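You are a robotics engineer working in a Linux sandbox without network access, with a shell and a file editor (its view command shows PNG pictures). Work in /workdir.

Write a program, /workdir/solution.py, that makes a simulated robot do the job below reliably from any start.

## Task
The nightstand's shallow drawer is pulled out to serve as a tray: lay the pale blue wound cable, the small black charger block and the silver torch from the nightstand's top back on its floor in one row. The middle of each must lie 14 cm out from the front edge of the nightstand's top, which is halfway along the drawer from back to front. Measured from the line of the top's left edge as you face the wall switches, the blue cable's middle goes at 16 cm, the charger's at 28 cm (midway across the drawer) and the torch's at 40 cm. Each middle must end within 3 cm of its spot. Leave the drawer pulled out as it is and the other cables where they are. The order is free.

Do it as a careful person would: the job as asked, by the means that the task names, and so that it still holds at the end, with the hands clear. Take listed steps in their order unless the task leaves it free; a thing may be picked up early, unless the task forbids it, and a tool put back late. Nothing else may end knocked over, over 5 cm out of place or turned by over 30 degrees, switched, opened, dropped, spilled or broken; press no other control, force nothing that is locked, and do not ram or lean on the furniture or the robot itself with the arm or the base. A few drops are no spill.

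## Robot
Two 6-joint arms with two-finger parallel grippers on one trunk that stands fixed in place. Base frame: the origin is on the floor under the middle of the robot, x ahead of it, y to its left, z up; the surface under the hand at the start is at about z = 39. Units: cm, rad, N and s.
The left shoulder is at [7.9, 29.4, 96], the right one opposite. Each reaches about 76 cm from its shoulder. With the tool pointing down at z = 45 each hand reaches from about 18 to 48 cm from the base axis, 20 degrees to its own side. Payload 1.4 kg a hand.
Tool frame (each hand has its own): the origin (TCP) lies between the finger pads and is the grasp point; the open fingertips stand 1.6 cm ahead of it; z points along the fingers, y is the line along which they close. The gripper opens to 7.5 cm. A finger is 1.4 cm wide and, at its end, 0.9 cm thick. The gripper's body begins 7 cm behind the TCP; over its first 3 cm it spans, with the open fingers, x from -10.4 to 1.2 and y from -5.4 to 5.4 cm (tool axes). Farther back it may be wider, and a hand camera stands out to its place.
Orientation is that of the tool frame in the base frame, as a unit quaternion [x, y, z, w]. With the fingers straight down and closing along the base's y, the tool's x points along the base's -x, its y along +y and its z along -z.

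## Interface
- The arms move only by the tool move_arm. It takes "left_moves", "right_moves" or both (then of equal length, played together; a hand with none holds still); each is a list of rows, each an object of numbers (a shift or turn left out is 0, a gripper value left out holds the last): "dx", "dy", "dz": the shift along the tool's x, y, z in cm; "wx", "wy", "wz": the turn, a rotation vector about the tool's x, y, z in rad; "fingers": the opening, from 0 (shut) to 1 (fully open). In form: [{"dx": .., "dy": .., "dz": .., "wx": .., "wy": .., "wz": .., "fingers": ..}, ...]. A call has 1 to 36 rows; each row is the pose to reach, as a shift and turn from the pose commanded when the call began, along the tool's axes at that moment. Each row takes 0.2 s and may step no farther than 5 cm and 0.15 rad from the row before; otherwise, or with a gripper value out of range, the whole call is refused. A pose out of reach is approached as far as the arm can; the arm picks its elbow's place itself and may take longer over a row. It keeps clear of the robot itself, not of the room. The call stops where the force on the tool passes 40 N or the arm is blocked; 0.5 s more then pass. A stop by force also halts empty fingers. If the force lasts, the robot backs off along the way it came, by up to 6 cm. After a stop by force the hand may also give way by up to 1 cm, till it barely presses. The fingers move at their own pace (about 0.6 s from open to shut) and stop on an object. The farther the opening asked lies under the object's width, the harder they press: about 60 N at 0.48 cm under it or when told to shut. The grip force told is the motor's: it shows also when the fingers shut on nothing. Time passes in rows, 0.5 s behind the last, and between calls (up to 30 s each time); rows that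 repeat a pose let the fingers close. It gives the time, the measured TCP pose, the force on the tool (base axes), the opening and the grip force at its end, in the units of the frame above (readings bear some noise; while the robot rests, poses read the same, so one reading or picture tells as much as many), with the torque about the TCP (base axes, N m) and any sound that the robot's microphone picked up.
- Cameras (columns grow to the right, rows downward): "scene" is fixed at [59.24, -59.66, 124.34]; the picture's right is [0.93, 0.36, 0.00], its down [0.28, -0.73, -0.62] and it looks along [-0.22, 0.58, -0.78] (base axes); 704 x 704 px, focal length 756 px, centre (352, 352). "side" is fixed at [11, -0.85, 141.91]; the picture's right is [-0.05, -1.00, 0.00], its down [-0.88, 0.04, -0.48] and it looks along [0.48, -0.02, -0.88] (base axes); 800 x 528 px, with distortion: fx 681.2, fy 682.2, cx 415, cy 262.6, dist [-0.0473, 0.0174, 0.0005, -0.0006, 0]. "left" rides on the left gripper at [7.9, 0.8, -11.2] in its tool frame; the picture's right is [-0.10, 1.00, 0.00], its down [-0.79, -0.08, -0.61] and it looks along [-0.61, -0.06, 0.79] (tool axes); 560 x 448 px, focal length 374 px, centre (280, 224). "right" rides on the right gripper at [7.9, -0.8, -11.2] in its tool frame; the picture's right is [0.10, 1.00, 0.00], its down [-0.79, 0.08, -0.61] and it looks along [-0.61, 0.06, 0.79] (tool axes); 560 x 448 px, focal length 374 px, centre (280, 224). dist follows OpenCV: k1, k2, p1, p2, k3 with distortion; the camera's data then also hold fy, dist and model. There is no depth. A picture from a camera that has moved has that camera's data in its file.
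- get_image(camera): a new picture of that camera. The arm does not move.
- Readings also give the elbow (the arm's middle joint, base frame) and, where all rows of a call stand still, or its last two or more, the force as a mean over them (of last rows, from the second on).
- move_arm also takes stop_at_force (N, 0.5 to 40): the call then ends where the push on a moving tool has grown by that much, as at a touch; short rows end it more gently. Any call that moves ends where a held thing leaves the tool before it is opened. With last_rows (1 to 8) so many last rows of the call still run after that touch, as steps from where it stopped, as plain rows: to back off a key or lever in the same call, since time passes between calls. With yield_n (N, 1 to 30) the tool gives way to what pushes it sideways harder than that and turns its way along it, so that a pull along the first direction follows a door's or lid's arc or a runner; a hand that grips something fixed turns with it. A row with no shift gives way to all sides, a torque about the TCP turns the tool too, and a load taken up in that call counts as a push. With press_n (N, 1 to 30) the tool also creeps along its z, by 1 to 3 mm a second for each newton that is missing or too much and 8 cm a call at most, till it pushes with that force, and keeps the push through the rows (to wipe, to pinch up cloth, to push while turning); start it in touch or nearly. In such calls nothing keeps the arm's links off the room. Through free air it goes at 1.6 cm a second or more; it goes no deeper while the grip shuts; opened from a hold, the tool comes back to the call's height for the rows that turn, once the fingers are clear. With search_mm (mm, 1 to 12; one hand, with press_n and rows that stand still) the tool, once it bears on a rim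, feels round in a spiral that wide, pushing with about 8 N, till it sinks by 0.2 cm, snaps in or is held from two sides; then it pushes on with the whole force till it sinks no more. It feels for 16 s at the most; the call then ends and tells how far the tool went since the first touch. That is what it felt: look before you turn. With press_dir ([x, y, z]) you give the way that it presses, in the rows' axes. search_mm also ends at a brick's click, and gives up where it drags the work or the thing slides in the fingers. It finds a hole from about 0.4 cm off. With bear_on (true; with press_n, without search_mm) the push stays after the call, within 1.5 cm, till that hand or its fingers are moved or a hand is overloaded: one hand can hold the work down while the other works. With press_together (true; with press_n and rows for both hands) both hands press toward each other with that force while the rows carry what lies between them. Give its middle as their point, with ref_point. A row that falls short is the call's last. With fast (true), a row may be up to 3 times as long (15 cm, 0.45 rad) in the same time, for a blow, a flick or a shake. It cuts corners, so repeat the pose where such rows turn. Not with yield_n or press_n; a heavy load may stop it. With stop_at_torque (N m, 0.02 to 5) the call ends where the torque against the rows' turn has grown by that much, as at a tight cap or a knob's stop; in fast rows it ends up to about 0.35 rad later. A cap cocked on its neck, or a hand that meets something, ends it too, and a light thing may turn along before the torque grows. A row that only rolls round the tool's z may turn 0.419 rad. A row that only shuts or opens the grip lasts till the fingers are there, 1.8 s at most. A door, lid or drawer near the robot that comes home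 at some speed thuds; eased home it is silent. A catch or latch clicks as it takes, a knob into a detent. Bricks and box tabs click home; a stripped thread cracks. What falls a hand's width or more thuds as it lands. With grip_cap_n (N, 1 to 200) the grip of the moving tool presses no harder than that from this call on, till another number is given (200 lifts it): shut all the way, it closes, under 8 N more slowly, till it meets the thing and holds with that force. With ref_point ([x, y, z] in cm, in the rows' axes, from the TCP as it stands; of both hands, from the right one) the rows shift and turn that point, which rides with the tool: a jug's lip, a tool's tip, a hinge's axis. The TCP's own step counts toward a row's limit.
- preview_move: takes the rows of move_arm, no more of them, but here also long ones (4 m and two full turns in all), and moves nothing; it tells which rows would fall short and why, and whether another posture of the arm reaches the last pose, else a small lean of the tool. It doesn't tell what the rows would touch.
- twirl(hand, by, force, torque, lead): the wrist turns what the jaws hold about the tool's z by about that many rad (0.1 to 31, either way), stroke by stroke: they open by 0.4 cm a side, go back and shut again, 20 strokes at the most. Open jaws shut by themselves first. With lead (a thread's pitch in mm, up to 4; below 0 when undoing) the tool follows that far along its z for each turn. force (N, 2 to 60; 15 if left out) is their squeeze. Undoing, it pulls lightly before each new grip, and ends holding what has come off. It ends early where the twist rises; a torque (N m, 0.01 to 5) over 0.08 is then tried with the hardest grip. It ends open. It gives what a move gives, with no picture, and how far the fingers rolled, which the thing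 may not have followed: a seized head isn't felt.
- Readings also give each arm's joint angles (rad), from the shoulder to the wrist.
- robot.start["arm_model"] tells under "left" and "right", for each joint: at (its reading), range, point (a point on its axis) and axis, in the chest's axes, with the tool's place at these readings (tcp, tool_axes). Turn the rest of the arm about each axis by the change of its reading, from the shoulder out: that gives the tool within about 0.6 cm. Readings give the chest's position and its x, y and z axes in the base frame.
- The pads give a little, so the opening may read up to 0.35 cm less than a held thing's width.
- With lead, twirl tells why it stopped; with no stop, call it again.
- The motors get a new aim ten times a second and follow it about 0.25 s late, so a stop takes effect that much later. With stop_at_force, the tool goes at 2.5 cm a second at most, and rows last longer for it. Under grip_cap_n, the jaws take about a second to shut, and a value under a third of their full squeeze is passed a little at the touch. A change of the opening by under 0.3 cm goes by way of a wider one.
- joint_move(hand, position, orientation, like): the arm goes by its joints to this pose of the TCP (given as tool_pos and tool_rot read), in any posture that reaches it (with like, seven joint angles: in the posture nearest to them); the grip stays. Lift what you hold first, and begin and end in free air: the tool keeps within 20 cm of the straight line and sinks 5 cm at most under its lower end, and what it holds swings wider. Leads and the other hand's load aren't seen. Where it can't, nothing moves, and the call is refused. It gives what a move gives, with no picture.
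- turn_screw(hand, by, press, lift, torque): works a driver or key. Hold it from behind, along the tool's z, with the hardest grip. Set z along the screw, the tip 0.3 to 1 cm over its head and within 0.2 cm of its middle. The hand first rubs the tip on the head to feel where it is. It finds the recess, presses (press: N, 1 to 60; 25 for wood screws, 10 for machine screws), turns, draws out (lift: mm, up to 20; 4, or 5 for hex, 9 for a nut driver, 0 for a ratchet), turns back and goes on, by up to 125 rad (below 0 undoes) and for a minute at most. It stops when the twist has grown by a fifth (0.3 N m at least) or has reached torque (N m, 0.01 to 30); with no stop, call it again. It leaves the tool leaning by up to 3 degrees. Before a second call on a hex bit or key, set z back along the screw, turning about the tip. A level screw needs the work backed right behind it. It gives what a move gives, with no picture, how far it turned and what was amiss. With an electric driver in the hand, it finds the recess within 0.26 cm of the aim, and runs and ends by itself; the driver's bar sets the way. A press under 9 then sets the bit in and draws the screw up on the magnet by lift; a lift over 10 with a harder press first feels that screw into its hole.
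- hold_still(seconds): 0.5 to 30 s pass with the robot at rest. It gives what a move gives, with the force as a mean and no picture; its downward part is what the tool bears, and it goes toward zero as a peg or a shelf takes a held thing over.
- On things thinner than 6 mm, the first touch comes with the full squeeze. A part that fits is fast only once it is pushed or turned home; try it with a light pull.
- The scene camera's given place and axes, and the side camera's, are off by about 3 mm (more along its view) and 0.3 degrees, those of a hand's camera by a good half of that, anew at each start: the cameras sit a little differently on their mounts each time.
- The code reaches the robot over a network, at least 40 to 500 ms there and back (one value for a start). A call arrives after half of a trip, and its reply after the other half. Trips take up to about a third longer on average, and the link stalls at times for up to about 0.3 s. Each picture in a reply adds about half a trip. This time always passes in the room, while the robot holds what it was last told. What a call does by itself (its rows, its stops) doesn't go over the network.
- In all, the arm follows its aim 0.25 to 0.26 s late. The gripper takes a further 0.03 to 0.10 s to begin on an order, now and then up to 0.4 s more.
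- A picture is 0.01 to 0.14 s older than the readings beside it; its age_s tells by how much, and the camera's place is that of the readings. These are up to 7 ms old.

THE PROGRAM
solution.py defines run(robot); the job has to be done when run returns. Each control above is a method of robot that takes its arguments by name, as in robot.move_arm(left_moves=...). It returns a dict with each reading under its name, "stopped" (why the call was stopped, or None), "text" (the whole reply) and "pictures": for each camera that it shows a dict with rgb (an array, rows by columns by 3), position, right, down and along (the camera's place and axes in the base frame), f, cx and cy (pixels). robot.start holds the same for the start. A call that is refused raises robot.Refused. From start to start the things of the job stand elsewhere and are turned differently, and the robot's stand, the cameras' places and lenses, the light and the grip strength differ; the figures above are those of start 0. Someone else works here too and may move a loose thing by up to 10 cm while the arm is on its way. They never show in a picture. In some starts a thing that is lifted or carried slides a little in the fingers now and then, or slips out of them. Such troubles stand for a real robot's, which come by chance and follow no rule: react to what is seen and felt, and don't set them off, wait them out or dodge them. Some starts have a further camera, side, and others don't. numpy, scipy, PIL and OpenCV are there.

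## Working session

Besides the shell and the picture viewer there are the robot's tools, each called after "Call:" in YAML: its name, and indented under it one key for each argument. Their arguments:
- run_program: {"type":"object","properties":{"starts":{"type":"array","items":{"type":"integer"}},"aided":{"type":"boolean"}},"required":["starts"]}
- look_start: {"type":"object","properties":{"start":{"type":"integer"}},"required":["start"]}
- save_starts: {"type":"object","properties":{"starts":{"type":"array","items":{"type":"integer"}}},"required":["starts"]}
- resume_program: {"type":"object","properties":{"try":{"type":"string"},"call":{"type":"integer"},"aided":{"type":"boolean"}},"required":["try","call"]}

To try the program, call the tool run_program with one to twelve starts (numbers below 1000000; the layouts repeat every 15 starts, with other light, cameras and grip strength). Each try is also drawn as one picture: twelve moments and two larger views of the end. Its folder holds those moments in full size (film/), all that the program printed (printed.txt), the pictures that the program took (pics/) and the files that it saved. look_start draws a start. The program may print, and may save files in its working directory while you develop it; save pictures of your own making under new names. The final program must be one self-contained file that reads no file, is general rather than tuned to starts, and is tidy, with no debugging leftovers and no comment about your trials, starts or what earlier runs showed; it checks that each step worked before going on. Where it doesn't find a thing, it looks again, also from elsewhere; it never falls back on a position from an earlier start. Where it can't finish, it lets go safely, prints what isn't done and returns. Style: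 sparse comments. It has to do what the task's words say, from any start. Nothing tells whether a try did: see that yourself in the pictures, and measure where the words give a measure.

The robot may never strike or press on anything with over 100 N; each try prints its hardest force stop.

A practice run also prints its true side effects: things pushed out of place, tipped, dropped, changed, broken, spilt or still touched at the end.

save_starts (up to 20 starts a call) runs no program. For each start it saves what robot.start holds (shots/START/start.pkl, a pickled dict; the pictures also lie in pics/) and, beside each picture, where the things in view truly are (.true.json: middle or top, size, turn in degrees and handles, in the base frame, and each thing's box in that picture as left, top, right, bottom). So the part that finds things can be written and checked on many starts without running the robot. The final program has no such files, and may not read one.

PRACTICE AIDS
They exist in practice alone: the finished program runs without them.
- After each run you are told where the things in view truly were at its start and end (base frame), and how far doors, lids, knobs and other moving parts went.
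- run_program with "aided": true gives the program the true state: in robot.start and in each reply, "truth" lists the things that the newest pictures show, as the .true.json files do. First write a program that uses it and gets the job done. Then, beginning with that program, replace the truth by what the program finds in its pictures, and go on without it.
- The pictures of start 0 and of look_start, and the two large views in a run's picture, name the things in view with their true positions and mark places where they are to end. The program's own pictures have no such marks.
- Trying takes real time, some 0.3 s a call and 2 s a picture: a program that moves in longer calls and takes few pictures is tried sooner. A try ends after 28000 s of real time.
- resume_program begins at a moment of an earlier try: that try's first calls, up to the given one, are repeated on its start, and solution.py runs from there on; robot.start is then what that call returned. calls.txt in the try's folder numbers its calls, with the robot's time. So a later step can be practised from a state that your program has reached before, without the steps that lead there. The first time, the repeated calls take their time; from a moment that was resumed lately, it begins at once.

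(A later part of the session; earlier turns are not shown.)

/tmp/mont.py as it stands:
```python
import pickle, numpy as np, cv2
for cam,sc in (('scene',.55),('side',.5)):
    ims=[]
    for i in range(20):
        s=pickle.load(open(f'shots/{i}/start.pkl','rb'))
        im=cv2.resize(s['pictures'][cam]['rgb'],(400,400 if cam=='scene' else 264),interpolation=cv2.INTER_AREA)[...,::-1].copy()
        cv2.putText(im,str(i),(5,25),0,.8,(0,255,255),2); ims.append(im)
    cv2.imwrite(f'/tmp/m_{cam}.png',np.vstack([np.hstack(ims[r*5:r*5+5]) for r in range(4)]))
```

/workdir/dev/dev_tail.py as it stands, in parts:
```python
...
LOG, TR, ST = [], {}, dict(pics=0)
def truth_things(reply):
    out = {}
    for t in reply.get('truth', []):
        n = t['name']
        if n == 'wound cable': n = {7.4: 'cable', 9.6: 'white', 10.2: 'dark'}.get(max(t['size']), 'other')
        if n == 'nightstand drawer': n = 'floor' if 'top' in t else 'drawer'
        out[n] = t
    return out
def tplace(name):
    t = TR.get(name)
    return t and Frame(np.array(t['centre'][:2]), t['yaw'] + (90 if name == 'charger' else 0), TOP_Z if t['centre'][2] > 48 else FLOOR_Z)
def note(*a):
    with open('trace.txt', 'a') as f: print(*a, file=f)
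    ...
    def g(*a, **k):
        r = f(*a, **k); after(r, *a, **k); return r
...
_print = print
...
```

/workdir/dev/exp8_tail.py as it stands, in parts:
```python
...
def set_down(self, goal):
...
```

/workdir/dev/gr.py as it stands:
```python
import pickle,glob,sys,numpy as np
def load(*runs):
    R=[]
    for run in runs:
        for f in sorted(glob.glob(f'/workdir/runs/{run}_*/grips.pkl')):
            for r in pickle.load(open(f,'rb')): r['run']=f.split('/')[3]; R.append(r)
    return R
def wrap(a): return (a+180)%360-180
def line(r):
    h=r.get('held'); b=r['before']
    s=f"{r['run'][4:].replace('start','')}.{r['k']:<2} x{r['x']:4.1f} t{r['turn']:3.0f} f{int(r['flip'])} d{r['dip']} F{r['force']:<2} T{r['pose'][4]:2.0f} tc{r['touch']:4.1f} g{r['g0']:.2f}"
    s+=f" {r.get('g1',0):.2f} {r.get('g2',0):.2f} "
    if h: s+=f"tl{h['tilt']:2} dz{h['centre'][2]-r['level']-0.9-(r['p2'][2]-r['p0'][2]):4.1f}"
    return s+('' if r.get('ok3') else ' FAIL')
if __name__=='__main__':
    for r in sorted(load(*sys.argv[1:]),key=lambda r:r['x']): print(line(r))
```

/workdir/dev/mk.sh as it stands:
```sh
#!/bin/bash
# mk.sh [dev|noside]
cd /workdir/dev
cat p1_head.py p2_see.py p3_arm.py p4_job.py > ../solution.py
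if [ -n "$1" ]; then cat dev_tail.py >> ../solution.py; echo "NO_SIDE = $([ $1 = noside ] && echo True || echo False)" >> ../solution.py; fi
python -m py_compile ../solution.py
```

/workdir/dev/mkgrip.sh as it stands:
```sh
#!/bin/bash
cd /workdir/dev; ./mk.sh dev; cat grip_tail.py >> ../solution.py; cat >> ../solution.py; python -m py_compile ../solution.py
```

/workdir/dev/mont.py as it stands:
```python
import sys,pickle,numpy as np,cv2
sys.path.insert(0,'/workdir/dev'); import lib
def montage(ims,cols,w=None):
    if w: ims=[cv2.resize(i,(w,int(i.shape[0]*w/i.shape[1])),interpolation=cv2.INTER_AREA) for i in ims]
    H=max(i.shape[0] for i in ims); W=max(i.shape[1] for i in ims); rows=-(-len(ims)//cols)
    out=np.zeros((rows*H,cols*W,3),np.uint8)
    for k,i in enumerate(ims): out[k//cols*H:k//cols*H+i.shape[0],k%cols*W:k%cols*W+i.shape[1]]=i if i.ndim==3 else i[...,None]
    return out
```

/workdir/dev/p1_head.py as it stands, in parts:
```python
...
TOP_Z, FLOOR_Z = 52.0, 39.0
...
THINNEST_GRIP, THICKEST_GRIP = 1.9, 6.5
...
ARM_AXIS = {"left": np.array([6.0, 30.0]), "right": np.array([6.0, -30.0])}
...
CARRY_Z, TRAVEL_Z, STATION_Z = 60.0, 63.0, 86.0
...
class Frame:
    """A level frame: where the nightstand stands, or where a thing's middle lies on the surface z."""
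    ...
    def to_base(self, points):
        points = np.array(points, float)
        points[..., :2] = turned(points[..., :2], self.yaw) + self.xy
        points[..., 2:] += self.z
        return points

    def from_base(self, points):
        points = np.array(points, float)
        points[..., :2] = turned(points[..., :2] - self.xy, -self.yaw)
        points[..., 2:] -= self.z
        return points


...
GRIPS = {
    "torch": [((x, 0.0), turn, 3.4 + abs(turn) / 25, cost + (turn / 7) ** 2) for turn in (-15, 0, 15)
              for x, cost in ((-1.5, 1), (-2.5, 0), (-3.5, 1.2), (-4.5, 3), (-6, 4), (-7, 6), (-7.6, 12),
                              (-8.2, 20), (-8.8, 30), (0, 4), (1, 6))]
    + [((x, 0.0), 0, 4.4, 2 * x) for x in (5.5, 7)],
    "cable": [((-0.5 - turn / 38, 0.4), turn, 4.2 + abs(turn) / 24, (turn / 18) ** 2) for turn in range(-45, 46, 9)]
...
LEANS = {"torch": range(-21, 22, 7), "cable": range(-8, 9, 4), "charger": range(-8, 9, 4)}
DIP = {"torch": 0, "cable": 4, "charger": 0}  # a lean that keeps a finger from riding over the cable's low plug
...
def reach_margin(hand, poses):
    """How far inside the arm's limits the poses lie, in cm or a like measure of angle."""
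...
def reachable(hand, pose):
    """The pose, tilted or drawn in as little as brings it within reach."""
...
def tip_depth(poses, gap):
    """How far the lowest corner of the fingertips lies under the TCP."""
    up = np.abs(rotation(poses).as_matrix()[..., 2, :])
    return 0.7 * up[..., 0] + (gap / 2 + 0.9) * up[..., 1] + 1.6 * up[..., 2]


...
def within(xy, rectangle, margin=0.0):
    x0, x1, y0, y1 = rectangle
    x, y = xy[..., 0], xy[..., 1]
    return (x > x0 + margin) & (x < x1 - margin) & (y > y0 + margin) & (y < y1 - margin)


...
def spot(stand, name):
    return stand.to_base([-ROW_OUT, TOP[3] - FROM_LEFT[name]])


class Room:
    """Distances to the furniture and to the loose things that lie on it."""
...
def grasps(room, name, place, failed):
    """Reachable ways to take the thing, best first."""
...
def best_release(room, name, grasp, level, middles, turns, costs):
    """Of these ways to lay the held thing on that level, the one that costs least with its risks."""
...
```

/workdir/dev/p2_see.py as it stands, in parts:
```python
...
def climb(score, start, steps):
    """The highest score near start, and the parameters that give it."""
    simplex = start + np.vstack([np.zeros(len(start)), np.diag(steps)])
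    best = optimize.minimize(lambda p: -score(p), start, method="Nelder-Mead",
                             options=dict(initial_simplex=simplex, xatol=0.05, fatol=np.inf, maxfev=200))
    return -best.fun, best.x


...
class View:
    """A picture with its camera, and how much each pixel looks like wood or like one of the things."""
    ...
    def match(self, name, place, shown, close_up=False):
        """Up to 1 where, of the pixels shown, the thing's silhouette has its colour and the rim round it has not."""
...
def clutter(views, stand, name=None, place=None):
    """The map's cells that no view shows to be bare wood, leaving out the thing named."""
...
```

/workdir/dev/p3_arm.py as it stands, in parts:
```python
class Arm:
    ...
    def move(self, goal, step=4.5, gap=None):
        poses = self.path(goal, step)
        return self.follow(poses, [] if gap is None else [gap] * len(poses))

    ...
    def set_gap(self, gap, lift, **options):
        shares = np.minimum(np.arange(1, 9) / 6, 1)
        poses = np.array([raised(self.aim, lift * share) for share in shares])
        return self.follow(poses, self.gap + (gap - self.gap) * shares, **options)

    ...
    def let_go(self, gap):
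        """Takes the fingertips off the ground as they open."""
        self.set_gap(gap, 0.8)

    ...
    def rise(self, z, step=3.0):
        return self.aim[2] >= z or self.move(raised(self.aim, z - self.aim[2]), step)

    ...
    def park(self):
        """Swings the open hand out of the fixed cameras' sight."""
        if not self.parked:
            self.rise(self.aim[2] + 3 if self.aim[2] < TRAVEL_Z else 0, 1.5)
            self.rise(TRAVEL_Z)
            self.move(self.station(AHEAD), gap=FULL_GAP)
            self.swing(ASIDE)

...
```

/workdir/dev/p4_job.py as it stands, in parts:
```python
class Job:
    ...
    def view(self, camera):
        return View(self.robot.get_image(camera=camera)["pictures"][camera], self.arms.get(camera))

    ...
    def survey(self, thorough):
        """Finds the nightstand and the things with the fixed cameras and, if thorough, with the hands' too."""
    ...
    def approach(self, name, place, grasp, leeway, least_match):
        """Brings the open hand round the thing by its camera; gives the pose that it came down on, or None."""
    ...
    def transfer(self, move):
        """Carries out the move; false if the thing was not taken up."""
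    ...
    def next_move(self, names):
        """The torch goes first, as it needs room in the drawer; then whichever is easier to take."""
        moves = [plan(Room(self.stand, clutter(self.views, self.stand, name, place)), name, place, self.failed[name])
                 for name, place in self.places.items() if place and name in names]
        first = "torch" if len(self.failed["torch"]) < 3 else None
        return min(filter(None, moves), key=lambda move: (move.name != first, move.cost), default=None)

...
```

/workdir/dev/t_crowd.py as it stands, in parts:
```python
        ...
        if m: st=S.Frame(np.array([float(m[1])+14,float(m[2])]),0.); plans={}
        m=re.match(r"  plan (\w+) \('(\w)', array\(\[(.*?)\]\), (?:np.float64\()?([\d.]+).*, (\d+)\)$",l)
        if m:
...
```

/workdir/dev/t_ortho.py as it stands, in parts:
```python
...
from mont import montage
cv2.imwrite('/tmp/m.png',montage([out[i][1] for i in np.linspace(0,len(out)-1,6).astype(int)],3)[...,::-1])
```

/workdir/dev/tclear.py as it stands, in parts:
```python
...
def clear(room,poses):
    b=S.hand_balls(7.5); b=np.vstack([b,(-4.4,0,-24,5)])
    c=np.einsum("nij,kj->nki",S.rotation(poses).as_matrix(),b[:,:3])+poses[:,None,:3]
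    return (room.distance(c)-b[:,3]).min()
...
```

```bash
cd /workdir/dev; python gr.py 058; cat ../runs/058_*/trace.txt | grep '>>' | sed 's/; the commanded.*//' | sort | uniq -c; python - <<'E'
from gr import *
import cv2
from mont import montage
R=[r for r in load('058') if 'im' in r]; ims=[]
for r in sorted(R,key=lambda r:r['x']):
    im=cv2.resize(r['im'],(170,170)); im=np.clip(im*(230/np.percentile(im,99.5)),0,255).astype(np.uint8)
    cv2.putText(im,f"{r['run'][9:]}.{r['k']} {r['g2']:.1f} {'' if r.get('ok3') else 'X'}",(2,12),0,0.45,(255,255,0)); ims.append(im)
cv2.imwrite('/tmp/m.png',montage(ims,7)[...,::-1])
E
```

```text
13.1  x-3.5 t  4 f1 d0 F60 T28 tc-0.3 g0.96 0.96 0.00  FAIL
2.4  x-3.5 t-21 f1 d0 F20 T 4 tc-0.1 g5.05 5.05 5.05 tl 9 dz 0.0
13.7  x-3.4 t-16 f1 d0 F60 T28 tc-0.3 g4.94 4.94 4.94 tl10 dz 0.1
8.11 x-3.4 t  6 f0 d0 F20 T20 tc-0.5 g0.00 0.00 0.00  FAIL
8.8  x-3.4 t -7 f0 d4 F20 T20 tc-0.7 g0.02 0.02 0.00  FAIL
13.8  x-3.3 t-18 f1 d-4 F20 T40 tc-0.6 g5.02 5.02 5.02 tl 9 dz 0.0
13.10 x-3.3 t-25 f1 d0 F20 T28 tc 0.3 g5.10 5.10 5.10 tl10 dz 0.4
8.2  x-3.3 t-28 f0 d-4 F60 T 8 tc-0.3 g0.00 0.00 0.00  FAIL
2.2  x-3.1 t 10 f1 d-4 F60 T24 tc-0.1 g2.47 2.47 2.47 tl11 dz 0.0
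8.10 x-3.1 t -0 f0 d0 F60 T20 tc-0.5 g0.00 0.00 0.00  FAIL
13.6  x-3.0 t-28 f1 d0 F60 T28 tc-0.2 g4.92 4.92 4.92 tl 8 dz 0.0
8.7  x-3.0 t-29 f0 d-4 F20 T16 tc-0.7 g0.00 0.00 0.00  FAIL
8.5  x-3.0 t 10 f0 d0 F60 T16 tc-0.3 g0.00 0.00 0.00  FAIL
2.6  x-3.0 t  4 f0 d4 F20 T 0 tc-0.1 g1.31 1.31 0.00  FAIL
13.4  x-2.9 t  3 f0 d0 F20 T16 tc-0.3 g1.28 1.28 0.00  FAIL
13.9  x-2.9 t-29 f1 d-4 F20 T24 tc-0.4 g5.03 5.03 5.03 tl 9 dz-0.1
8.6  x-2.9 t -6 f0 d4 F20 T12 tc-0.6 g0.00 0.00 0.00  FAIL
13.11 x-2.9 t  2 f1 d0 F20 T32 tc-0.2 g1.09 1.09 0.00  FAIL
2.7  x-2.8 t-19 f1 d0 F20 T 0 tc 0.0 g5.02 5.02 5.02 tl11 dz-0.0
2.3  x-2.8 t-27 f1 d0 F20 T20 tc 0.1 g5.06 5.06 5.06 tl11 dz 0.1
13.2  x-2.8 t-16 f0 d0 F60 T28 tc 0.9 g0.00 0.00 0.00  FAIL
13.12 x-2.7 t 10 f1 d0 F20 T20 tc-0.3 g2.72 2.72 2.72 tl 3 dz 0.2
2.5  x-2.6 t-25 f0 d0 F20 T 0 tc-0.0 g3.71 3.70 3.70 tl10 dz-5.9
8.9  x-2.6 t  3 f0 d0 F60 T24 tc-0.5 g0.00 0.00 0.00  FAIL
2.1  x-2.5 t-29 f0 d0 F20 T12 tc-0.1 g0.01 0.01 0.00  FAIL
8.0  x-2.5 t -8 f1 d0 F20 T16 tc-0.3 g3.13 3.02 3.02 tl 6 dz-0.1
2.0  x-2.5 t  6 f1 d-4 F20 T20 tc-0.1 g3.01 3.01 3.01 tl 8 dz-0.0
13.3  x-2.3 t-23 f0 d0 F20 T28 tc-0.1 g5.06 5.06 5.06 tl10 dz 0.1
8.1  x-2.2 t -2 f1 d0 F20 T16 tc-0.5 g3.10 3.04 3.04 tl 7 dz-0.1
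8.4  x-2.1 t  7 f1 d-4 F20 T16 tc-0.7 g2.64 2.64 2.64 tl 6 dz 0.1
13.0  x-2.1 t -5 f1 d-4 F20 T24 tc-0.5 g3.19 3.19 3.19 tl 9 dz 0.0
8.3  x-2.1 t  7 f1 d0 F60 T20 tc-0.5 g2.90 2.90 2.90 tl 4 dz 0.1
13.5  x-2.0 t -1 f0 d0 F20 T20 tc-0.3 g1.03 1.03 0.00  FAIL
2.8  x-2.0 t-17 f0 d0 F20 T 4 tc-0.1 g5.05 5.05 5.05 tl 9 dz-0.1 FAIL
      1   >> The left arm was stopped: stopped in row 3 (left hand): the held thing left the tool
      2   >> The left arm was stopped: stopped in row 5 (left hand): the held thing left the tool
      1   >> The left arm was stopped: stopped in row 8 (left hand): the held thing left the tool
      1   >> The left arm was stopped: stopped in row 9 (left hand): the held thing left the tool
```

View /tmp/m.png

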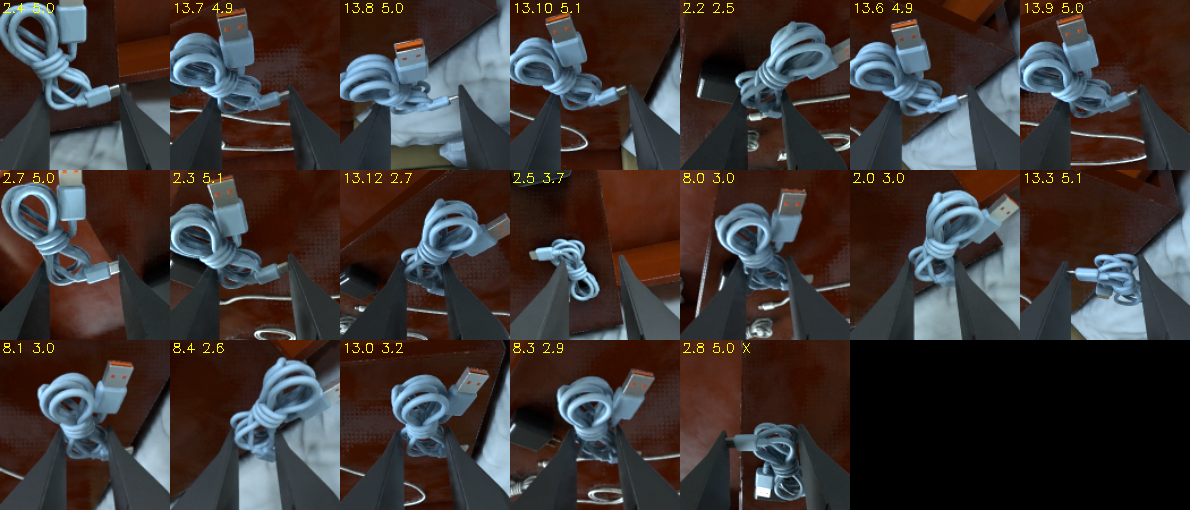

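```bash
cd /workdir/dev; cat > grip_tail.py <<'E'

# practice harness: many grips of the cable with varied parameters
def fixed_sight(view, place):
    def shifted(p): return Frame(place.xy + p[:2], place.yaw + 10 * p[2], place.z)
    def score(p): return view.match('cable', shifted(p), view.free, close_up=True)
    grid = [np.array([x, y, 0]) for x in (-1, 0, 1) for y in (-1, 0, 1)]
    value, best = climb(score, max(grid, key=score), [0.4, 0.4, 0.6])
    return value, shifted(best)
STD = list(GRIPS['cable'])
def run(robot):
    robot.start['pictures'] = dict.fromkeys(['scene', 'side'])
    job = Job(robot); job.survey(False); arm = job.arms['left']; stand = job.stand
    m = job.next_move(['charger'])
    if m: job.transfer(m); job.survey(False)
    place = job.places['cable']; room = Room(stand, clutter(job.views, stand, 'cable', place))
    rng = np.random.default_rng(int(abs(robot.start['left_tool_pos'][0] * 1e3 + stand.xy[0] * 1e5 + stand.xy[1] * 1e6)) + SEED)
    out, home = [], stand.to_base([7.0, 17.0])
    def look():
        r = robot.get_image(camera='left'); t = truth_things(r).get('cable')
        if t: TR['cable'] = t
        return t, r['pictures']['left']
    def crop(pic): return pic['rgb'][20:320:2, 130:430:2].copy()
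    try:
        for k in range(TRIALS):
            LOG.clear()
            t = TR['cable']; p = tplace('cable')
            if t['tilt'] > 60 or not within(stand.from_base(p.xy), (-26, 20, -20, 26)): break
            place = Frame(p.xy + rng.normal(0, 0.2, 2), p.yaw + rng.normal(0, 3), p.z)
            gs = []
            for attempt in range(25):
                v = variant(rng); DIP['cable'] = v['dip']
                if attempt > 12: v['turn'] = rng.uniform(-50, 50)
                LEANS['cable'] = (-v['dip'], v['dip'], 8.01) if v['dip'] else (0, 8.01)
                GRIPS['cable'] = [((v['x'], v['y']), v['turn'], v.get('width', 4.4), 0)]
                gs = [g for g in grasps(room, 'cable', place, []) if g.hand == 'left' and g.cost < 18 and reach_margin('left', g.pose[None])[0] > 0.4]
                gs = [g for g in gs if abs(g.pose[5] - (v['dip'] if abs(wrap(g.pose[3] - place.yaw)) < 90 else -v['dip'])) < 1]
                if gs: break
            if not gs: break
            flips = {abs(wrap(g.pose[3] - place.yaw)) > 90: g for g in gs[::-1]}
            grasp = max(flips.values(), key=lambda g: g.pose[4] + rng.normal(10, 15))
            rec = dict(v, flip=abs(wrap(grasp.pose[3] - place.yaw)) > 90, pose=grasp.pose, open=grasp.gap, before=t, level=place.z, k=k)
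            pose = job.approach('cable', place, grasp, 5, 0.4)
            if pose is not None:
                rec.update(touch=arm.pose[2] - pose[2], at=arm.pose.copy(), seen=LOG[-1]['seen'])
                tt, pic = look(); ground = arm.pose[2] - tip_depth(arm.pose, arm.gap)
                value, fr = fixed_sight(View(pic, arm), Frame(rec['seen'][0], rec['seen'][1], ground))
                rec.update(value=value, rel=fr.from_base(arm.pose[:3]), relturn=wrap(arm.pose[3] - fr.yaw), im0=crop(pic), aimrel=place.from_base(grasp.pose[:3]),
                           pic=dict(pic, rgb=cv2.imencode('.jpg', pic['rgb'])[1]), atgap=arm.gap, t0=tt)
                ok = SHUT(arm, v, rec); rec.update(g0=arm.gap, p0=arm.pose.copy(), ok0=ok)
                ok = ok and arm.lift(place.z + 7.5); rec.update(g1=arm.gap, ok1=ok)
                if ok:
                    ok = arm.move(reachable('left', arm.aim + (-3, 0, 0, 0, 0, 0)), 0.2) and arm.holding
                    tt, pic = look(); rec.update(g2=arm.gap, ok2=ok, held=tt, im=crop(pic), p2=arm.pose.copy())
                out.append(rec)
                if ok and arm.holding:
                    turns = rng.uniform(-180, 180, 60)
                    mids = (home if place.z == TOP_Z else spot(stand, 'cable')) + rng.uniform(-2, 2, (60, 2))
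                    radial = np.degrees(np.arctan2(*(mids - ARM_AXIS['left']).T[::-1]))
                    c, rel = best_release(room, 'cable', grasp, place.z, mids, turns, -np.abs(turns) / 60 + rng.uniform(0, 5, 60))
                    rec['ok3'] = arm.set_down(reachable('left', rel + np.r_[pose[:2] - grasp.pose[:2], 0, 0, 0, 0]) if c < 1e3 else pose) and arm.holding
                    rec['g3'] = arm.gap
                elif arm.holding and arm.pose[2] > pose[2] + 1.5: arm.set_down(pose)
                arm.let_go(grasp.gap)
            arm.rise(arm.aim[2] + 3, 1.5); arm.rise(TRAVEL_Z + 3)
            if not look()[0]:
                arm.park(); job.view('side'); job.view('scene')
            if out: out[-1].setdefault('after', TR['cable'])
        arm.park()
    finally:
        pickle.dump(out, open('grips.pkl', 'wb'))
        _print(len(out), 'trials', sum(bool(r.get('ok3')) for r in out), 'good')
def print(*a, **k): note('  >>', *a) if 'file' not in k else _print(*a, **k)
def SHUT(arm, v, rec):
    lift = tip_depth(arm.aim, THINNEST_GRIP) - tip_depth(arm.aim, arm.gap) - v.get('press', 0.3)
    rec['popped'] = not arm.set_gap(0, lift, grip_cap_n=v['force'])
    if rec['popped']:
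        rec['popforce'] = (arm.gap, arm.robot.hold_still(seconds=0.5)['left_finger_force']); arm.set_gap(0, 0, grip_cap_n=v['force'])
    return THINNEST_GRIP < arm.gap < THICKEST_GRIP
E
./mkgrip.sh <<'E'
TRIALS, SEED = 22, 0
PAD_AHEAD = -0.2
def variant(rng):
    return dict(x=rng.uniform(-1.9, -0.2), y=0.5, width=4.2, turn=rng.uniform(-30, 30), dip=0, force=int(rng.choice([20, 60])))
E
```

```text
(no output)
```

Call:
run_program:
  starts: [2,8,12,13,14]
  aided: true

```text
start 2: the program ran to its end; ended at 1349 s after 967 calls; force stops 1, the hardest at 40 N; side effects: none; picture: runs/059_start2/film.png
truly, at the start (base frame, cm): charger middle [51.7, 12.0, 53.1], turned -90.0 degrees; nightstand drawer top [33.0, 5.1, 39.0], turned -90.0 degrees; torch middle [65.5, -19.4, 54.2], turned 0.0 degrees; wound cable middle [52.8, 21.5, 52.9], turned -135.0 degrees; wound cable middle [55.4, -2.1, 53.4], turned -139.0 degrees; small plug middle [56.8, 5.4, 52.3], turned 123.0 degrees; nightstand drawer middle [35.0, 5.1, 41.9], slid to 30.0 (shut 0.0, open 30.0); wide plug middle [68.3, -8.2, 52.4], turned -171.0 degrees; wound cable middle [41.8, -12.9, 40.1], turned -90.0 degrees
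truly, at the end (base frame, cm): charger middle [32.7, 5.5, 40.1], turned -118.0 degrees; nightstand drawer top [33.0, 5.1, 39.0], turned -90.0 degrees; torch middle [65.5, -19.4, 54.2], turned 0.0 degrees; wound cable middle [54.2, 21.1, 52.9], turned 84.0 degrees; handset cord middle [7.2, -58.3, 55.9]; zero key middle [27.3, -60.6, 58.5], slid to -0.0 (shut 0.0, open 0.2); hash key middle [27.3, -62.8, 58.5], slid to -0.0 (shut 0.0, open 0.2); star key middle [27.3, -58.4, 58.5], slid to -0.0 (shut 0.0, open 0.2); eight key middle [29.7, -60.6, 58.5], slid to -0.0 (shut 0.0, open 0.2); nine key middle [29.7, -62.8, 58.5], slid to -0.0 (shut 0.0, open 0.2); seven key middle [29.7, -58.4, 58.5], slid to -0.0 (shut 0.0, open 0.2); handset middle [31.4, -52.7, 60.6], turned -90.0 degrees; five key middle [32.1, -60.6, 58.5], slid to -0.0 (shut 0.0, open 0.2); six key middle [32.1, -62.8, 58.5], slid to -0.0 (shut 0.0, open 0.2); four key middle [32.1, -58.4, 58.5], slid to -0.0 (shut 0.0, open 0.2); telephone middle [31.5, -57.5, 57.1], turned -90.0 degrees
truly, parts that move: nightstand drawer slides from 0 (shut) to 300 (open) mm: 300 at the start, 300 to 300 on the way, 300 at the end; zero key slides from 0 (shut) to 2 (open) mm: -0 at the start, -0 to -0 on the way, -0 at the end; hash key slides from 0 (shut) to 2 (open) mm: -0 at the start, -0 to -0 on the way, -0 at the end; star key slides from 0 (shut) to 2 (open) mm: -0 at the start, -0 to -0 on the way, -0 at the end; eight key slides from 0 (shut) to 2 (open) mm: -0 at the start, -0 to -0 on the way, -0 at the end; nine key slides from 0 (shut) to 2 (open) mm: -0 at the start, -0 to -0 on the way, -0 at the end; seven key slides from 0 (shut) to 2 (open) mm: -0 at the start, -0 to -0 on the way, -0 at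 the end; five key slides from 0 (shut) to 2 (open) mm: -0 at the start, -0 to -0 on the way, -0 at the end
22 trials 21 good

start 8: the program ran to its end; ended at 1287 s after 1004 calls; force stops 0; side effects: none; picture: runs/059_start8/film.png
truly, at the start (base frame, cm): charger middle [51.7, 12.0, 53.1], turned -90.0 degrees; nightstand drawer top [33.0, 5.0, 39.0], turned -90.0 degrees; torch middle [64.1, -16.0, 54.2], turned 0.0 degrees; wound cable middle [53.4, 22.2, 52.9], turned 125.0 degrees; wound cable middle [55.4, -2.1, 53.4], turned -139.0 degrees; small plug middle [56.8, 5.4, 52.3], turned 123.0 degrees; wound cable middle [41.8, -12.9, 40.1], turned -90.0 degrees; nightstand drawer middle [35.0, 5.0, 41.9], slid to 30.0 (shut 0.0, open 30.0); wide plug middle [68.3, -8.2, 52.4], turned -171.0 degrees; handset middle [31.4, -52.7, 60.6], turned -90.0 degrees; telephone line middle [61.9, -42.9, 54.4]
truly, at the end (base frame, cm): charger middle [33.5, 4.8, 40.1], turned -121.0 degrees; nightstand drawer top [33.0, 5.0, 39.0], turned -90.0 degrees; torch middle [64.1, -16.0, 54.2], turned 0.0 degrees; wound cable middle [52.3, 22.2, 52.9], turned 104.0 degrees; handset cord middle [7.2, -58.3, 55.9]; handset middle [31.4, -52.7, 60.6], turned -90.0 degrees; telephone middle [31.5, -57.5, 57.1], turned -90.0 degrees
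truly, parts that move: nightstand drawer slides from 0 (shut) to 300 (open) mm: 300 at the start, 300 to 300 on the way, 300 at the end; hall light switch turns from -4 (shut) to 4 (open) degrees: 4.5 at the start, 4.5 to 4.5 on the way, 4.5 at the end; room light switch turns from -4 (shut) to 4 (open) degrees: 4.5 at the start, 4.5 to 4.5 on the way, 4.5 at the end; wall bed lamp switch turns from -4 (shut) to 4 (open) degrees: -4.5 at the start, -4.5 to -4.5 on the way, -4.5 at the end; window bed lamp switch turns from -4 (shut) to 4 (open) degrees: -4.5 at the start, -4.5 to -4.5 on the way, -4.5 at the end; night light switch turns from -4 (shut) to 4 (open) degrees: -4.5 at the start, -4.5 to -4.5 on the way, -4.5 at the end
22 trials 22 good

start 12: the program ran to its end; ended at 1349 s after 857 calls; force stops 0; side effects: none; picture: runs/059_start12/film.png
truly, at the start (base frame, cm): charger middle [56.7, 12.0, 53.1], turned -90.0 degrees; nightstand drawer top [38.0, 5.0, 39.0], turned -90.0 degrees; torch middle [67.6, -17.1, 54.2], turned 0.0 degrees; wound cable middle [58.6, 22.3, 52.9], turned 85.0 degrees; wound cable middle [60.4, -2.1, 53.4], turned -139.0 degrees; small plug middle [61.8, 5.3, 52.3], turned 123.0 degrees; nightstand drawer middle [40.0, 5.0, 41.9], slid to 30.0 (shut 0.0, open 30.0); wound cable middle [46.8, -12.9, 40.1], turned -90.0 degrees; wide plug middle [73.3, -8.2, 52.4], turned -171.0 degrees; nightstand drawer ring middle [20.8, 5.0, 43.5], turned to 0.0 degrees (shut 0.0, open 100.0)
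truly, at the end (base frame, cm): charger middle [37.7, 5.5, 40.1], turned -136.0 degrees; nightstand drawer top [38.0, 5.0, 39.0], turned -90.0 degrees; torch middle [67.6, -17.1, 54.2], turned 0.0 degrees; wound cable middle [57.6, 22.8, 52.9], turned 171.0 degrees; handset cord middle [12.2, -58.3, 55.9]; hash key middle [32.3, -62.8, 58.5], slid to -0.0 (shut 0.0, open 0.2); zero key middle [32.3, -60.6, 58.5], slid to -0.0 (shut 0.0, open 0.2); star key middle [32.3, -58.4, 58.5], slid to -0.0 (shut 0.0, open 0.2); nine key middle [34.7, -62.8, 58.5], slid to -0.0 (shut 0.0, open 0.2); eight key middle [34.7, -60.6, 58.5], slid to -0.0 (shut 0.0, open 0.2); seven key middle [34.7, -58.4, 58.5], slid to -0.0 (shut 0.0, open 0.2)
truly, parts that move: nightstand drawer slides from 0 (shut) to 300 (open) mm: 300 at the start, 300 to 300 on the way, 300 at the end; nightstand drawer ring turns from 0 (shut) to 100 (open) degrees: 0 at the start, 0 to 0 on the way, 0 at the end; hash key slides from 0 (shut) to 2 (open) mm: -0 at the start, -0 to -0 on the way, -0 at the end; zero key slides from 0 (shut) to 2 (open) mm: -0 at the start, -0 to -0 on the way, -0 at the end; star key slides from 0 (shut) to 2 (open) mm: -0 at the start, -0 to -0 on the way, -0 at the end; nine key slides from 0 (shut) to 2 (open) mm: -0 at the start, -0 to -0 on the way, -0 at the end; eight key slides from 0 (shut) to 2 (open) mm: -0 at the start, -0 to -0 on the way, -0 at the end; seven key slides from 0 (shut) to 2 (open) mm: -0 at the start, -0 to -0 on the way, -0 at the end
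20 trials 20 good

start 13: the program ran to its end; ended at 640 s after 452 calls; force stops 0; side effects: none; picture: runs/059_start13/film.png
truly, at the start (base frame, cm): charger middle [56.7, 2.0, 53.1], turned -90.0 degrees; nightstand drawer top [38.0, -5.0, 39.0], turned -90.0 degrees; torch middle [69.0, -25.8, 54.2], turned 0.0 degrees; wound cable middle [55.1, 14.6, 52.9], turned -180.0 degrees; wound cable middle [60.4, -12.1, 53.4], turned -139.0 degrees; wound cable middle [46.8, -22.9, 40.1], turned -90.0 degrees; handset middle [36.4, -62.7, 60.6], turned -90.0 degrees; small plug middle [61.8, -4.7, 52.3], turned 123.0 degrees; wide plug middle [73.3, -18.2, 52.4], turned -171.0 degrees; telephone line middle [66.9, -52.9, 54.4]; nightstand drawer middle [40.0, -5.0, 41.9], slid to 30.0 (shut 0.0, open 30.0)
truly, at the end (base frame, cm): charger middle [38.2, -4.6, 40.1], turned -146.0 degrees; nightstand drawer top [38.1, -5.0, 39.0], turned -90.0 degrees; torch middle [69.0, -25.8, 54.2], turned 0.0 degrees; wound cable middle [59.6, 3.4, 52.9], turned -150.0 degrees; handset cord middle [12.2, -68.3, 55.9]; star key middle [32.3, -68.4, 58.5], slid to -0.0 (shut 0.0, open 0.2); zero key middle [32.3, -70.6, 58.5], slid to -0.0 (shut 0.0, open 0.2); hash key middle [32.3, -72.8, 58.5], slid to -0.0 (shut 0.0, open 0.2); handset middle [36.4, -62.7, 60.6], turned -90.0 degrees; seven key middle [34.7, -68.4, 58.5], slid to -0.0 (shut 0.0, open 0.2); eight key middle [34.7, -70.6, 58.5], slid to -0.0 (shut 0.0, open 0.2); nine key middle [34.7, -72.8, 58.5], slid to -0.0 (shut 0.0, open 0.2)
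truly, parts that move: nightstand drawer slides from 0 (shut) to 300 (open) mm: 300 at the start, 299.3 to 300 on the way, 299.3 at the end; star key slides from 0 (shut) to 2 (open) mm: -0 at the start, -0 to -0 on the way, -0 at the end; zero key slides from 0 (shut) to 2 (open) mm: -0 at the start, -0 to -0 on the way, -0 at the end; hash key slides from 0 (shut) to 2 (open) mm: -0 at the start, -0 to -0 on the way, -0 at the end; seven key slides from 0 (shut) to 2 (open) mm: -0 at the start, -0 to -0 on the way, -0 at the end; eight key slides from 0 (shut) to 2 (open) mm: -0 at the start, -0 to -0 on the way, -0 at the end; nine key slides from 0 (shut) to 2 (open) mm: -0 at the start, -0 to -0 on the way, -0 at the end; four key slides from 0 (shut) to 2 (open) mm: -0 at the start, -0 to -0 on the way, -0 at the end
10 trials 9 good

start 14: the program ran to its end; ended at 610 s after 513 calls; force stops 4, the hardest at 41 N; side effects: none; picture: runs/059_start14/film.png
truly, at the start (base frame, cm): charger middle [61.7, 7.0, 53.1], turned -90.0 degrees; nightstand drawer top [43.0, 0.0, 39.0], turned -90.0 degrees; torch middle [67.7, -22.6, 54.2], turned 0.0 degrees; wound cable middle [60.5, 15.8, 52.9], turned -83.0 degrees; nightstand drawer middle [45.0, 0.0, 41.9], slid to 30.0 (shut 0.0, open 30.0); wound cable middle [65.4, -7.1, 53.4], turned -139.0 degrees; handset middle [41.4, -57.7, 60.6], turned -90.0 degrees; small plug middle [66.8, 0.3, 52.3], turned 123.0 degrees
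truly, at the end (base frame, cm): charger middle [43.5, 0.0, 40.1], turned -148.0 degrees; nightstand drawer top [43.0, 0.0, 39.0], turned -90.0 degrees; torch middle [67.7, -22.6, 54.2], turned 0.0 degrees; wound cable middle [43.0, 10.3, 39.9], turned -159.0 degrees; handset cord middle [17.2, -63.3, 55.9]
truly, parts that move: nightstand drawer slides from 0 (shut) to 300 (open) mm: 300 at the start, 299.5 to 300 on the way, 299.5 at the end; hall light switch turns from -4 (shut) to 4 (open) degrees: 4.5 at the start, 4.5 to 4.5 on the way, 4.5 at the end; room light switch turns from -4 (shut) to 4 (open) degrees: 4.5 at the start, 4.5 to 4.5 on the way, 4.5 at the end; wall bed lamp switch turns from -4 (shut) to 4 (open) degrees: -4.5 at the start, -4.5 to -4.5 on the way, -4.5 at the end; window bed lamp switch turns from -4 (shut) to 4 (open) degrees: -4.5 at the start, -4.5 to -4.5 on the way, -4.5 at the end; night light switch turns from -4 (shut) to 4 (open) degrees: -4.5 at the start, -4.5 to -4.5 on the way, -4.5 at the end; please clean switch turns from -4 (shut) to 4 (open) degrees: -4.5 at the start, -4.5 to -4.5 on the way, -4.5 at the end
10 trials 4 good
```

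```bash
cd /workdir/dev; cat > gr2.py <<'E'
from gr import *
def contact(r, key='rel'):
    rel=r[key]; T=np.radians(r['at'][4] if key=='rel' else r['pose'][4]); a=np.radians(r['relturn'])
    return rel[:2]+(rel[2]-1.0)*np.tan(T)*np.array([np.cos(a),np.sin(a)])
def line2(r):
    c=contact(r); h=r.get('held'); t=wrap(r['relturn']+180*r['flip'])
    side=c[0]+(c[1]+1.0)*np.tan(np.radians(t))
    e=(r['rel'][:2]-r['aimrel'][:2])@np.array([np.cos(np.radians(r['relturn'])),np.sin(np.radians(r['relturn']))])
    s=f"{r['run'][9:]}.{r['k']:<2} s{side:4.1f} t{t:3.0f} f{int(r['flip'])} F{r['force']} T{r['pose'][4]:2.0f} e{e:4.1f} {r['g0']:.2f}"
    if abs(r.get('g2',0)-r['g0'])>0.05: s+=f">{r.get('g1',0):.1f}>{r.get('g2',0):.1f}"
    if h: s+=f" tl{h['tilt']}"
    return side, s+(' POP' if r['popped'] else '')+('' if r.get('ok3') else ' FAIL')
if __name__=='__main__':
    L=[s for _,s in sorted(line2(r) for r in load(*sys.argv[1:]))]
    print('\n'.join(L))
E
python gr2.py 059; cat ../runs/059_*/trace.txt | grep '>>' | sed 's/; the commanded.*//' | cut -c1-120| sort | uniq -c
```

```text
14.17 s-6.8 t-61 f1 F20 T40 e 1.2 0.00 FAIL
8.12 s-2.6 t-15 f1 F60 T 0 e 0.2 4.82 tl9
8.19 s-2.2 t-25 f1 F60 T 8 e 0.2 4.79 tl8
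12.20 s-2.1 t-15 f1 F60 T24 e 0.1 4.73 tl6
13.1  s-2.1 t-13 f1 F20 T28 e 0.5 3.00 tl7
12.16 s-2.1 t-25 f1 F20 T24 e 0.4 2.91 tl10
13.2  s-1.9 t  5 f1 F20 T28 e 0.2 3.14>3.1>3.1 tl9
8.14 s-1.9 t-22 f1 F60 T 0 e 0.2 2.98 tl12
12.21 s-1.9 t -3 f1 F60 T24 e 0.2 2.97 tl9
12.5  s-1.9 t-10 f1 F60 T28 e 0.3 2.79 tl6
14.19 s-1.8 t-39 f1 F20 T36 e-0.5 2.68>2.7>2.6 tl7
12.17 s-1.8 t  5 f1 F60 T28 e 0.3 3.07 tl10
12.15 s-1.8 t  4 f1 F60 T28 e 0.3 2.88 tl4
2.20 s-1.7 t -6 f1 F20 T 0 e 0.1 3.22 tl15
8.3  s-1.7 t-19 f0 F60 T20 e 0.1 4.88 tl9
12.12 s-1.7 t -6 f1 F60 T24 e 0.4 2.89 tl9
2.0  s-1.6 t 17 f1 F60 T12 e 0.0 2.58 tl13
8.7  s-1.6 t-17 f1 F60 T 4 e 0.3 3.01 tl16
8.11 s-1.5 t  2 f1 F20 T12 e 0.1 3.01 tl5
8.16 s-1.4 t-13 f0 F60 T 4 e-0.0 2.96 tl5
2.4  s-1.4 t -5 f0 F20 T12 e 0.3 3.00 tl9
13.4  s-1.3 t  3 f1 F20 T32 e-0.1 2.99 tl6
12.13 s-1.3 t  3 f1 F60 T24 e 0.4 2.82 tl7
8.2  s-1.3 t-23 f0 F60 T16 e 0.2 4.75 tl6
2.10 s-1.3 t-16 f1 F60 T 0 e 0.3 3.04 tl11
2.19 s-1.3 t  3 f0 F60 T 0 e 0.1 3.07 tl12
8.17 s-1.2 t-20 f0 F20 T 8 e 0.0 3.01 tl10
14.21 s-1.2 t  3 f1 F60 T28 e-0.4 2.91 tl3
13.6  s-1.2 t 10 f1 F60 T28 e 0.2 2.90 tl6
12.14 s-1.2 t -7 f1 F20 T24 e 0.3 2.63 tl10
12.6  s-1.2 t 35 f1 F60 T28 e 0.4 2.55 tl10
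14.16 s-1.1 t 13 f0 F60 T24 e 0.1 0.00 FAIL
8.1  s-1.0 t 25 f1 F20 T16 e 0.2 2.94 tl10
8.15 s-1.0 t-11 f0 F60 T-4 e 0.1 2.70 tl10
8.13 s-1.0 t -4 f1 F60 T 0 e 0.1 2.46 tl12
2.18 s-1.0 t-15 f1 F20 T-8 e 0.1 4.36 tl11
12.19 s-1.0 t 11 f1 F60 T28 e 0.3 2.51 tl9
14.20 s-1.0 t-14 f1 F60 T20 e 0.0 2.51 tl9
14.1  s-0.9 t -0 f0 F60 T28 e 0.0 2.59 tl7
12.4  s-0.9 t  7 f1 F20 T28 e-0.0 3.00 tl12
8.21 s-0.9 t-19 f1 F60 T 0 e-0.1 2.48 tl20
2.1  s-0.9 t -7 f0 F60 T12 e 0.3 2.89 tl10
12.7  s-0.9 t  8 f1 F20 T24 e 0.3 3.00 tl10
8.8  s-0.9 t -1 f1 F20 T12 e-0.1 2.74 tl10
8.0  s-0.8 t 21 f1 F60 T12 e 0.1 2.88 tl10
12.9  s-0.8 t 22 f1 F60 T28 e 0.5 2.96>2.8>2.8 tl6
2.11 s-0.8 t  3 f1 F60 T 4 e 0.1 2.42>0.0>0.0 POP FAIL
12.10 s-0.8 t  5 f1 F60 T24 e 0.3 2.58 tl9
8.4  s-0.8 t-17 f0 F20 T16 e 0.1 2.67 tl9
13.0  s-0.8 t 12 f1 F60 T24 e 0.1 2.79 tl8
2.17 s-0.7 t -3 f1 F60 T 4 e 0.1 2.39 tl22
8.9  s-0.7 t-28 f0 F60 T 0 e 0.1 2.98>2.9>2.9 tl16
8.6  s-0.7 t 27 f0 F60 T 8 e 0.1 2.63 tl6
2.9  s-0.7 t 24 f0 F60 T 0 e 0.2 3.02 tl11
13.8  s-0.7 t-24 f1 F60 T28 e-0.4 2.52 tl13
12.8  s-0.7 t 10 f1 F20 T24 e 0.4 2.85 tl10
2.16 s-0.6 t -2 f0 F20 T12 e 0.3 2.99 tl11
8.18 s-0.6 t 17 f0 F60 T 4 e 0.2 2.92 tl9
8.10 s-0.5 t  2 f0 F60 T 0 e 0.0 2.65 tl9
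2.2  s-0.5 t -6 f0 F60 T16 e 0.3 2.51 tl9
12.11 s-0.5 t  2 f1 F60 T24 e 0.2 2.53 tl11
12.3  s-0.5 t 24 f1 F60 T24 e 0.1 2.72>2.6>2.6 tl4
2.21 s-0.5 t  6 f1 F60 T 0 e 0.1 2.36>2.3>2.3 tl36
12.18 s-0.4 t 16 f1 F60 T24 e 0.5 2.53 tl7
13.7  s-0.4 t  3 f1 F20 T28 e 0.0 2.62 tl10
13.3  s-0.4 t 30 f1 F60 T28 e 0.0 3.01 tl9
2.3  s-0.4 t-15 f0 F20 T16 e 0.4 2.66 tl9
2.8  s-0.4 t -1 f0 F20 T 8 e 0.3 2.61 tl5
2.5  s-0.1 t -5 f0 F20 T12 e 0.3 2.67 tl8
13.9  s-0.0 t 17 f1 F20 T28 e-0.5 3.70 tl12
14.2  s-0.0 t-13 f0 F60 T28 e 0.5 2.52 tl14 FAIL
2.6  s 0.0 t -7 f0 F20 T12 e 0.3 2.73>2.7>2.7 tl10
8.20 s 0.0 t 31 f1 F60 T 8 e 0.2 3.05 tl11
2.13 s 0.1 t 33 f0 F60 T12 e 0.5 2.64 tl3
2.15 s 0.3 t 15 f0 F20 T 8 e 0.4 2.92>2.8>2.8 tl3
14.9  s 0.3 t -1 f0 F60 T24 e 1.9 0.01 FAIL
13.5  s 0.4 t 21 f1 F60 T28 e-0.5 0.02 FAIL
2.12 s 0.4 t 33 f0 F20 T40 e 0.4 2.70 tl7
2.14 s 0.5 t 13 f0 F20 T12 e 0.5 2.66 tl10
8.5  s 0.6 t 16 f0 F20 T12 e 0.3 2.71 tl10
2.7  s 0.6 t 28 f0 F20 T12 e 0.2 2.90>2.9>2.8 tl7
12.0  s 0.8 t 33 f0 F20 T-12 e 0.1 3.97 tl12
14.6  s 1.8 t -7 f0 F60 T28 e 2.4 0.00 FAIL
14.0  s 2.3 t 29 f0 F20 T32 e 1.9 0.00 FAIL
     14   >> The hand met something above the cable.
      3   >> The left arm was stopped: out of reach
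      2   >> The left arm was stopped: stopped in row 2 (left hand): the force on the tool passed its limit at 40 N (the reading
      1   >> The left arm was stopped: stopped in row 2 (left hand): the held thing left the tool
      1   >> The left arm was stopped: stopped in row 4 (left hand): the force on the tool passed its limit at 40 N (the reading
      1   >> The left arm was stopped: stopped in row 4 (left hand): the force on the tool passed its limit at 41 N (the reading
```

```bash
cd /workdir/dev; python - <<'E'
from gr import *
import cv2
from mont import montage
R=[r for r in load('059') if not r.get('ok3')]; ims=[]
for r in R:
    im=cv2.imdecode(r['pic']['rgb'],1)[:330,70:490]; im=cv2.resize(im,(300,236)); im=np.clip(im*(230/np.percentile(im,99.5)),0,255).astype(np.uint8)
    cv2.putText(im,f"{r['run'][9:]}.{r['k']} tc{r['touch']:.1f} v{r['value']:.2f}",(2,12),0,0.45,(255,255,0)); ims.append(im)
    print(r['run'][9:],r['k'],np.round(r['pose'],1),r['before']['centre'],r['before']['yaw'], 'seen z',round(r['seen'][2],1), r.get('popforce'))
cv2.imwrite('/tmp/m.png',montage(ims,4)[...,::-1])
E
sed 's/array//g; s/np.float64//g; s/  */ /g; s/[(),]//g' ../runs/059_start14/trace.txt | grep -v 'carry\|gap' | sed -n 9,36p | cut -c1-130
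```

```text
13 5 [ 58.5  13.1  54.  -11.8  28.    0. ] [58.4, 13.7, 52.9] 154.0 seen z 51.6 None
14 0 [ 60.5  16.9  54.  -42.1  32.    0. ] [60.5, 15.8, 52.9] -83.0 seen z 52.2 None
14 2 [ 57.1  14.6  54.  -72.1  28.    0. ] [57.2, 13.7, 52.8] -60.0 seen z 52.4 None
14 6 [ 57.2  14.8  54.  -73.6  28.    0. ] [56.8, 13.5, 52.8] -66.0 seen z 52.5 None
14 9 [ 56.3  15.5  54.  -67.5  24.    0. ] [56.8, 13.5, 52.8] -66.0 seen z 52.3 None
14 16 [ 56.6  15.2  54.  -49.2  24.    0. ] [56.8, 13.5, 52.8] -66.0 seen z 52.4 None
14 17 [49.6  9.9 40.9  4.8 40.   0. ] [48.4, 9.3, 39.9] -132.0 seen z 39.1 None
2 11 [ 52.6  23.7  53.9 -79.4   4.    0. ] [53.1, 24.6, 52.9] 101.0 seen z 51.9 (2.67, 0.0)
 #2 sight [-0.2 -0.3] 0 0.2 vs truth [ 1.4 -0.2] 1
 touch 1.27 [-0.1 -0. 1.4 -0.5 0.9 0.4]
 #1 sight [ 1.6 -0.2] 2 -0.0 vs truth [1.6 0.3] -1
 #2 sight [-0.3 -0.1] -2 0.3 vs truth [1.3 0.2] -3
 touch 0.07 [-0. -0.1 0.1 -0.1 0.5 0.5]
 touch 0.01 [-0.2 0.1 -0.2 0. -0.2 0.2]
 #1 sight [1.3 0.8] 2 0.2 vs truth [1.1 0.5] -5
 #2 sight [-0.2 -0.1] 0 0.4 vs truth [0.9 0.4] -5
 touch -0.05 [-1.2 0.3 -0.8 0.8 -0.7 -1.7]
 >> The left arm was stopped: stopped in row 2 left hand: the force on the tool passed its limit at 40 N the readings are from aft
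 touch None [ 0.5 -0.1 0.1 -0.8 0.6 1.3]
 #1 sight [ 1.3 -0.2] -6 -0.0 vs truth [1.5 0.1] -2
 #2 sight [-0.2 -0.1] 2 0.0 vs truth [ 1.2 -0.1] 0
 touch 2.41 [-0.6 0.2 2.4 -0. -0.2 -0.1]
 >> The hand met something above the cable.
 #1 sight [ 0.5 -0.2] -2 0.7 vs truth [0.5 0.2] -2
 #2 sight [ 0.4 -0.2] -3 0.6 vs truth [0.9 0. ] -5
 touch 2.48 [-0.6 0.3 2.3 0.2 -0.5 -0.3]
 >> The hand met something above the cable.
 >> The left arm was stopped: out of reach
 >> The hand met something above the cable.
 >> The left arm was stopped: stopped in row 2 left hand: the force on the tool passed its limit at 40 N the readings are from aft
 #1 sight [ 1. -0.] -4 0.5 vs truth [0.9 0.3] -5
 #2 sight [ 0.1 -0.1] -1 0.5 vs truth [1.  0.2] -6
 touch 1.57 [-0. 0.1 2.4 -1.1 1.8 2.5]
 #1 sight [ 0.9 -0. ] -3 0.7 vs truth [0.9 0.1] -5
 #2 sight [ 0.4 -0.2] -3 0.4 vs truth [ 1.3 -0.1] -7
 touch 2.13 [-0.7 0.3 3.1 -1.3 2.4 2.2]
```

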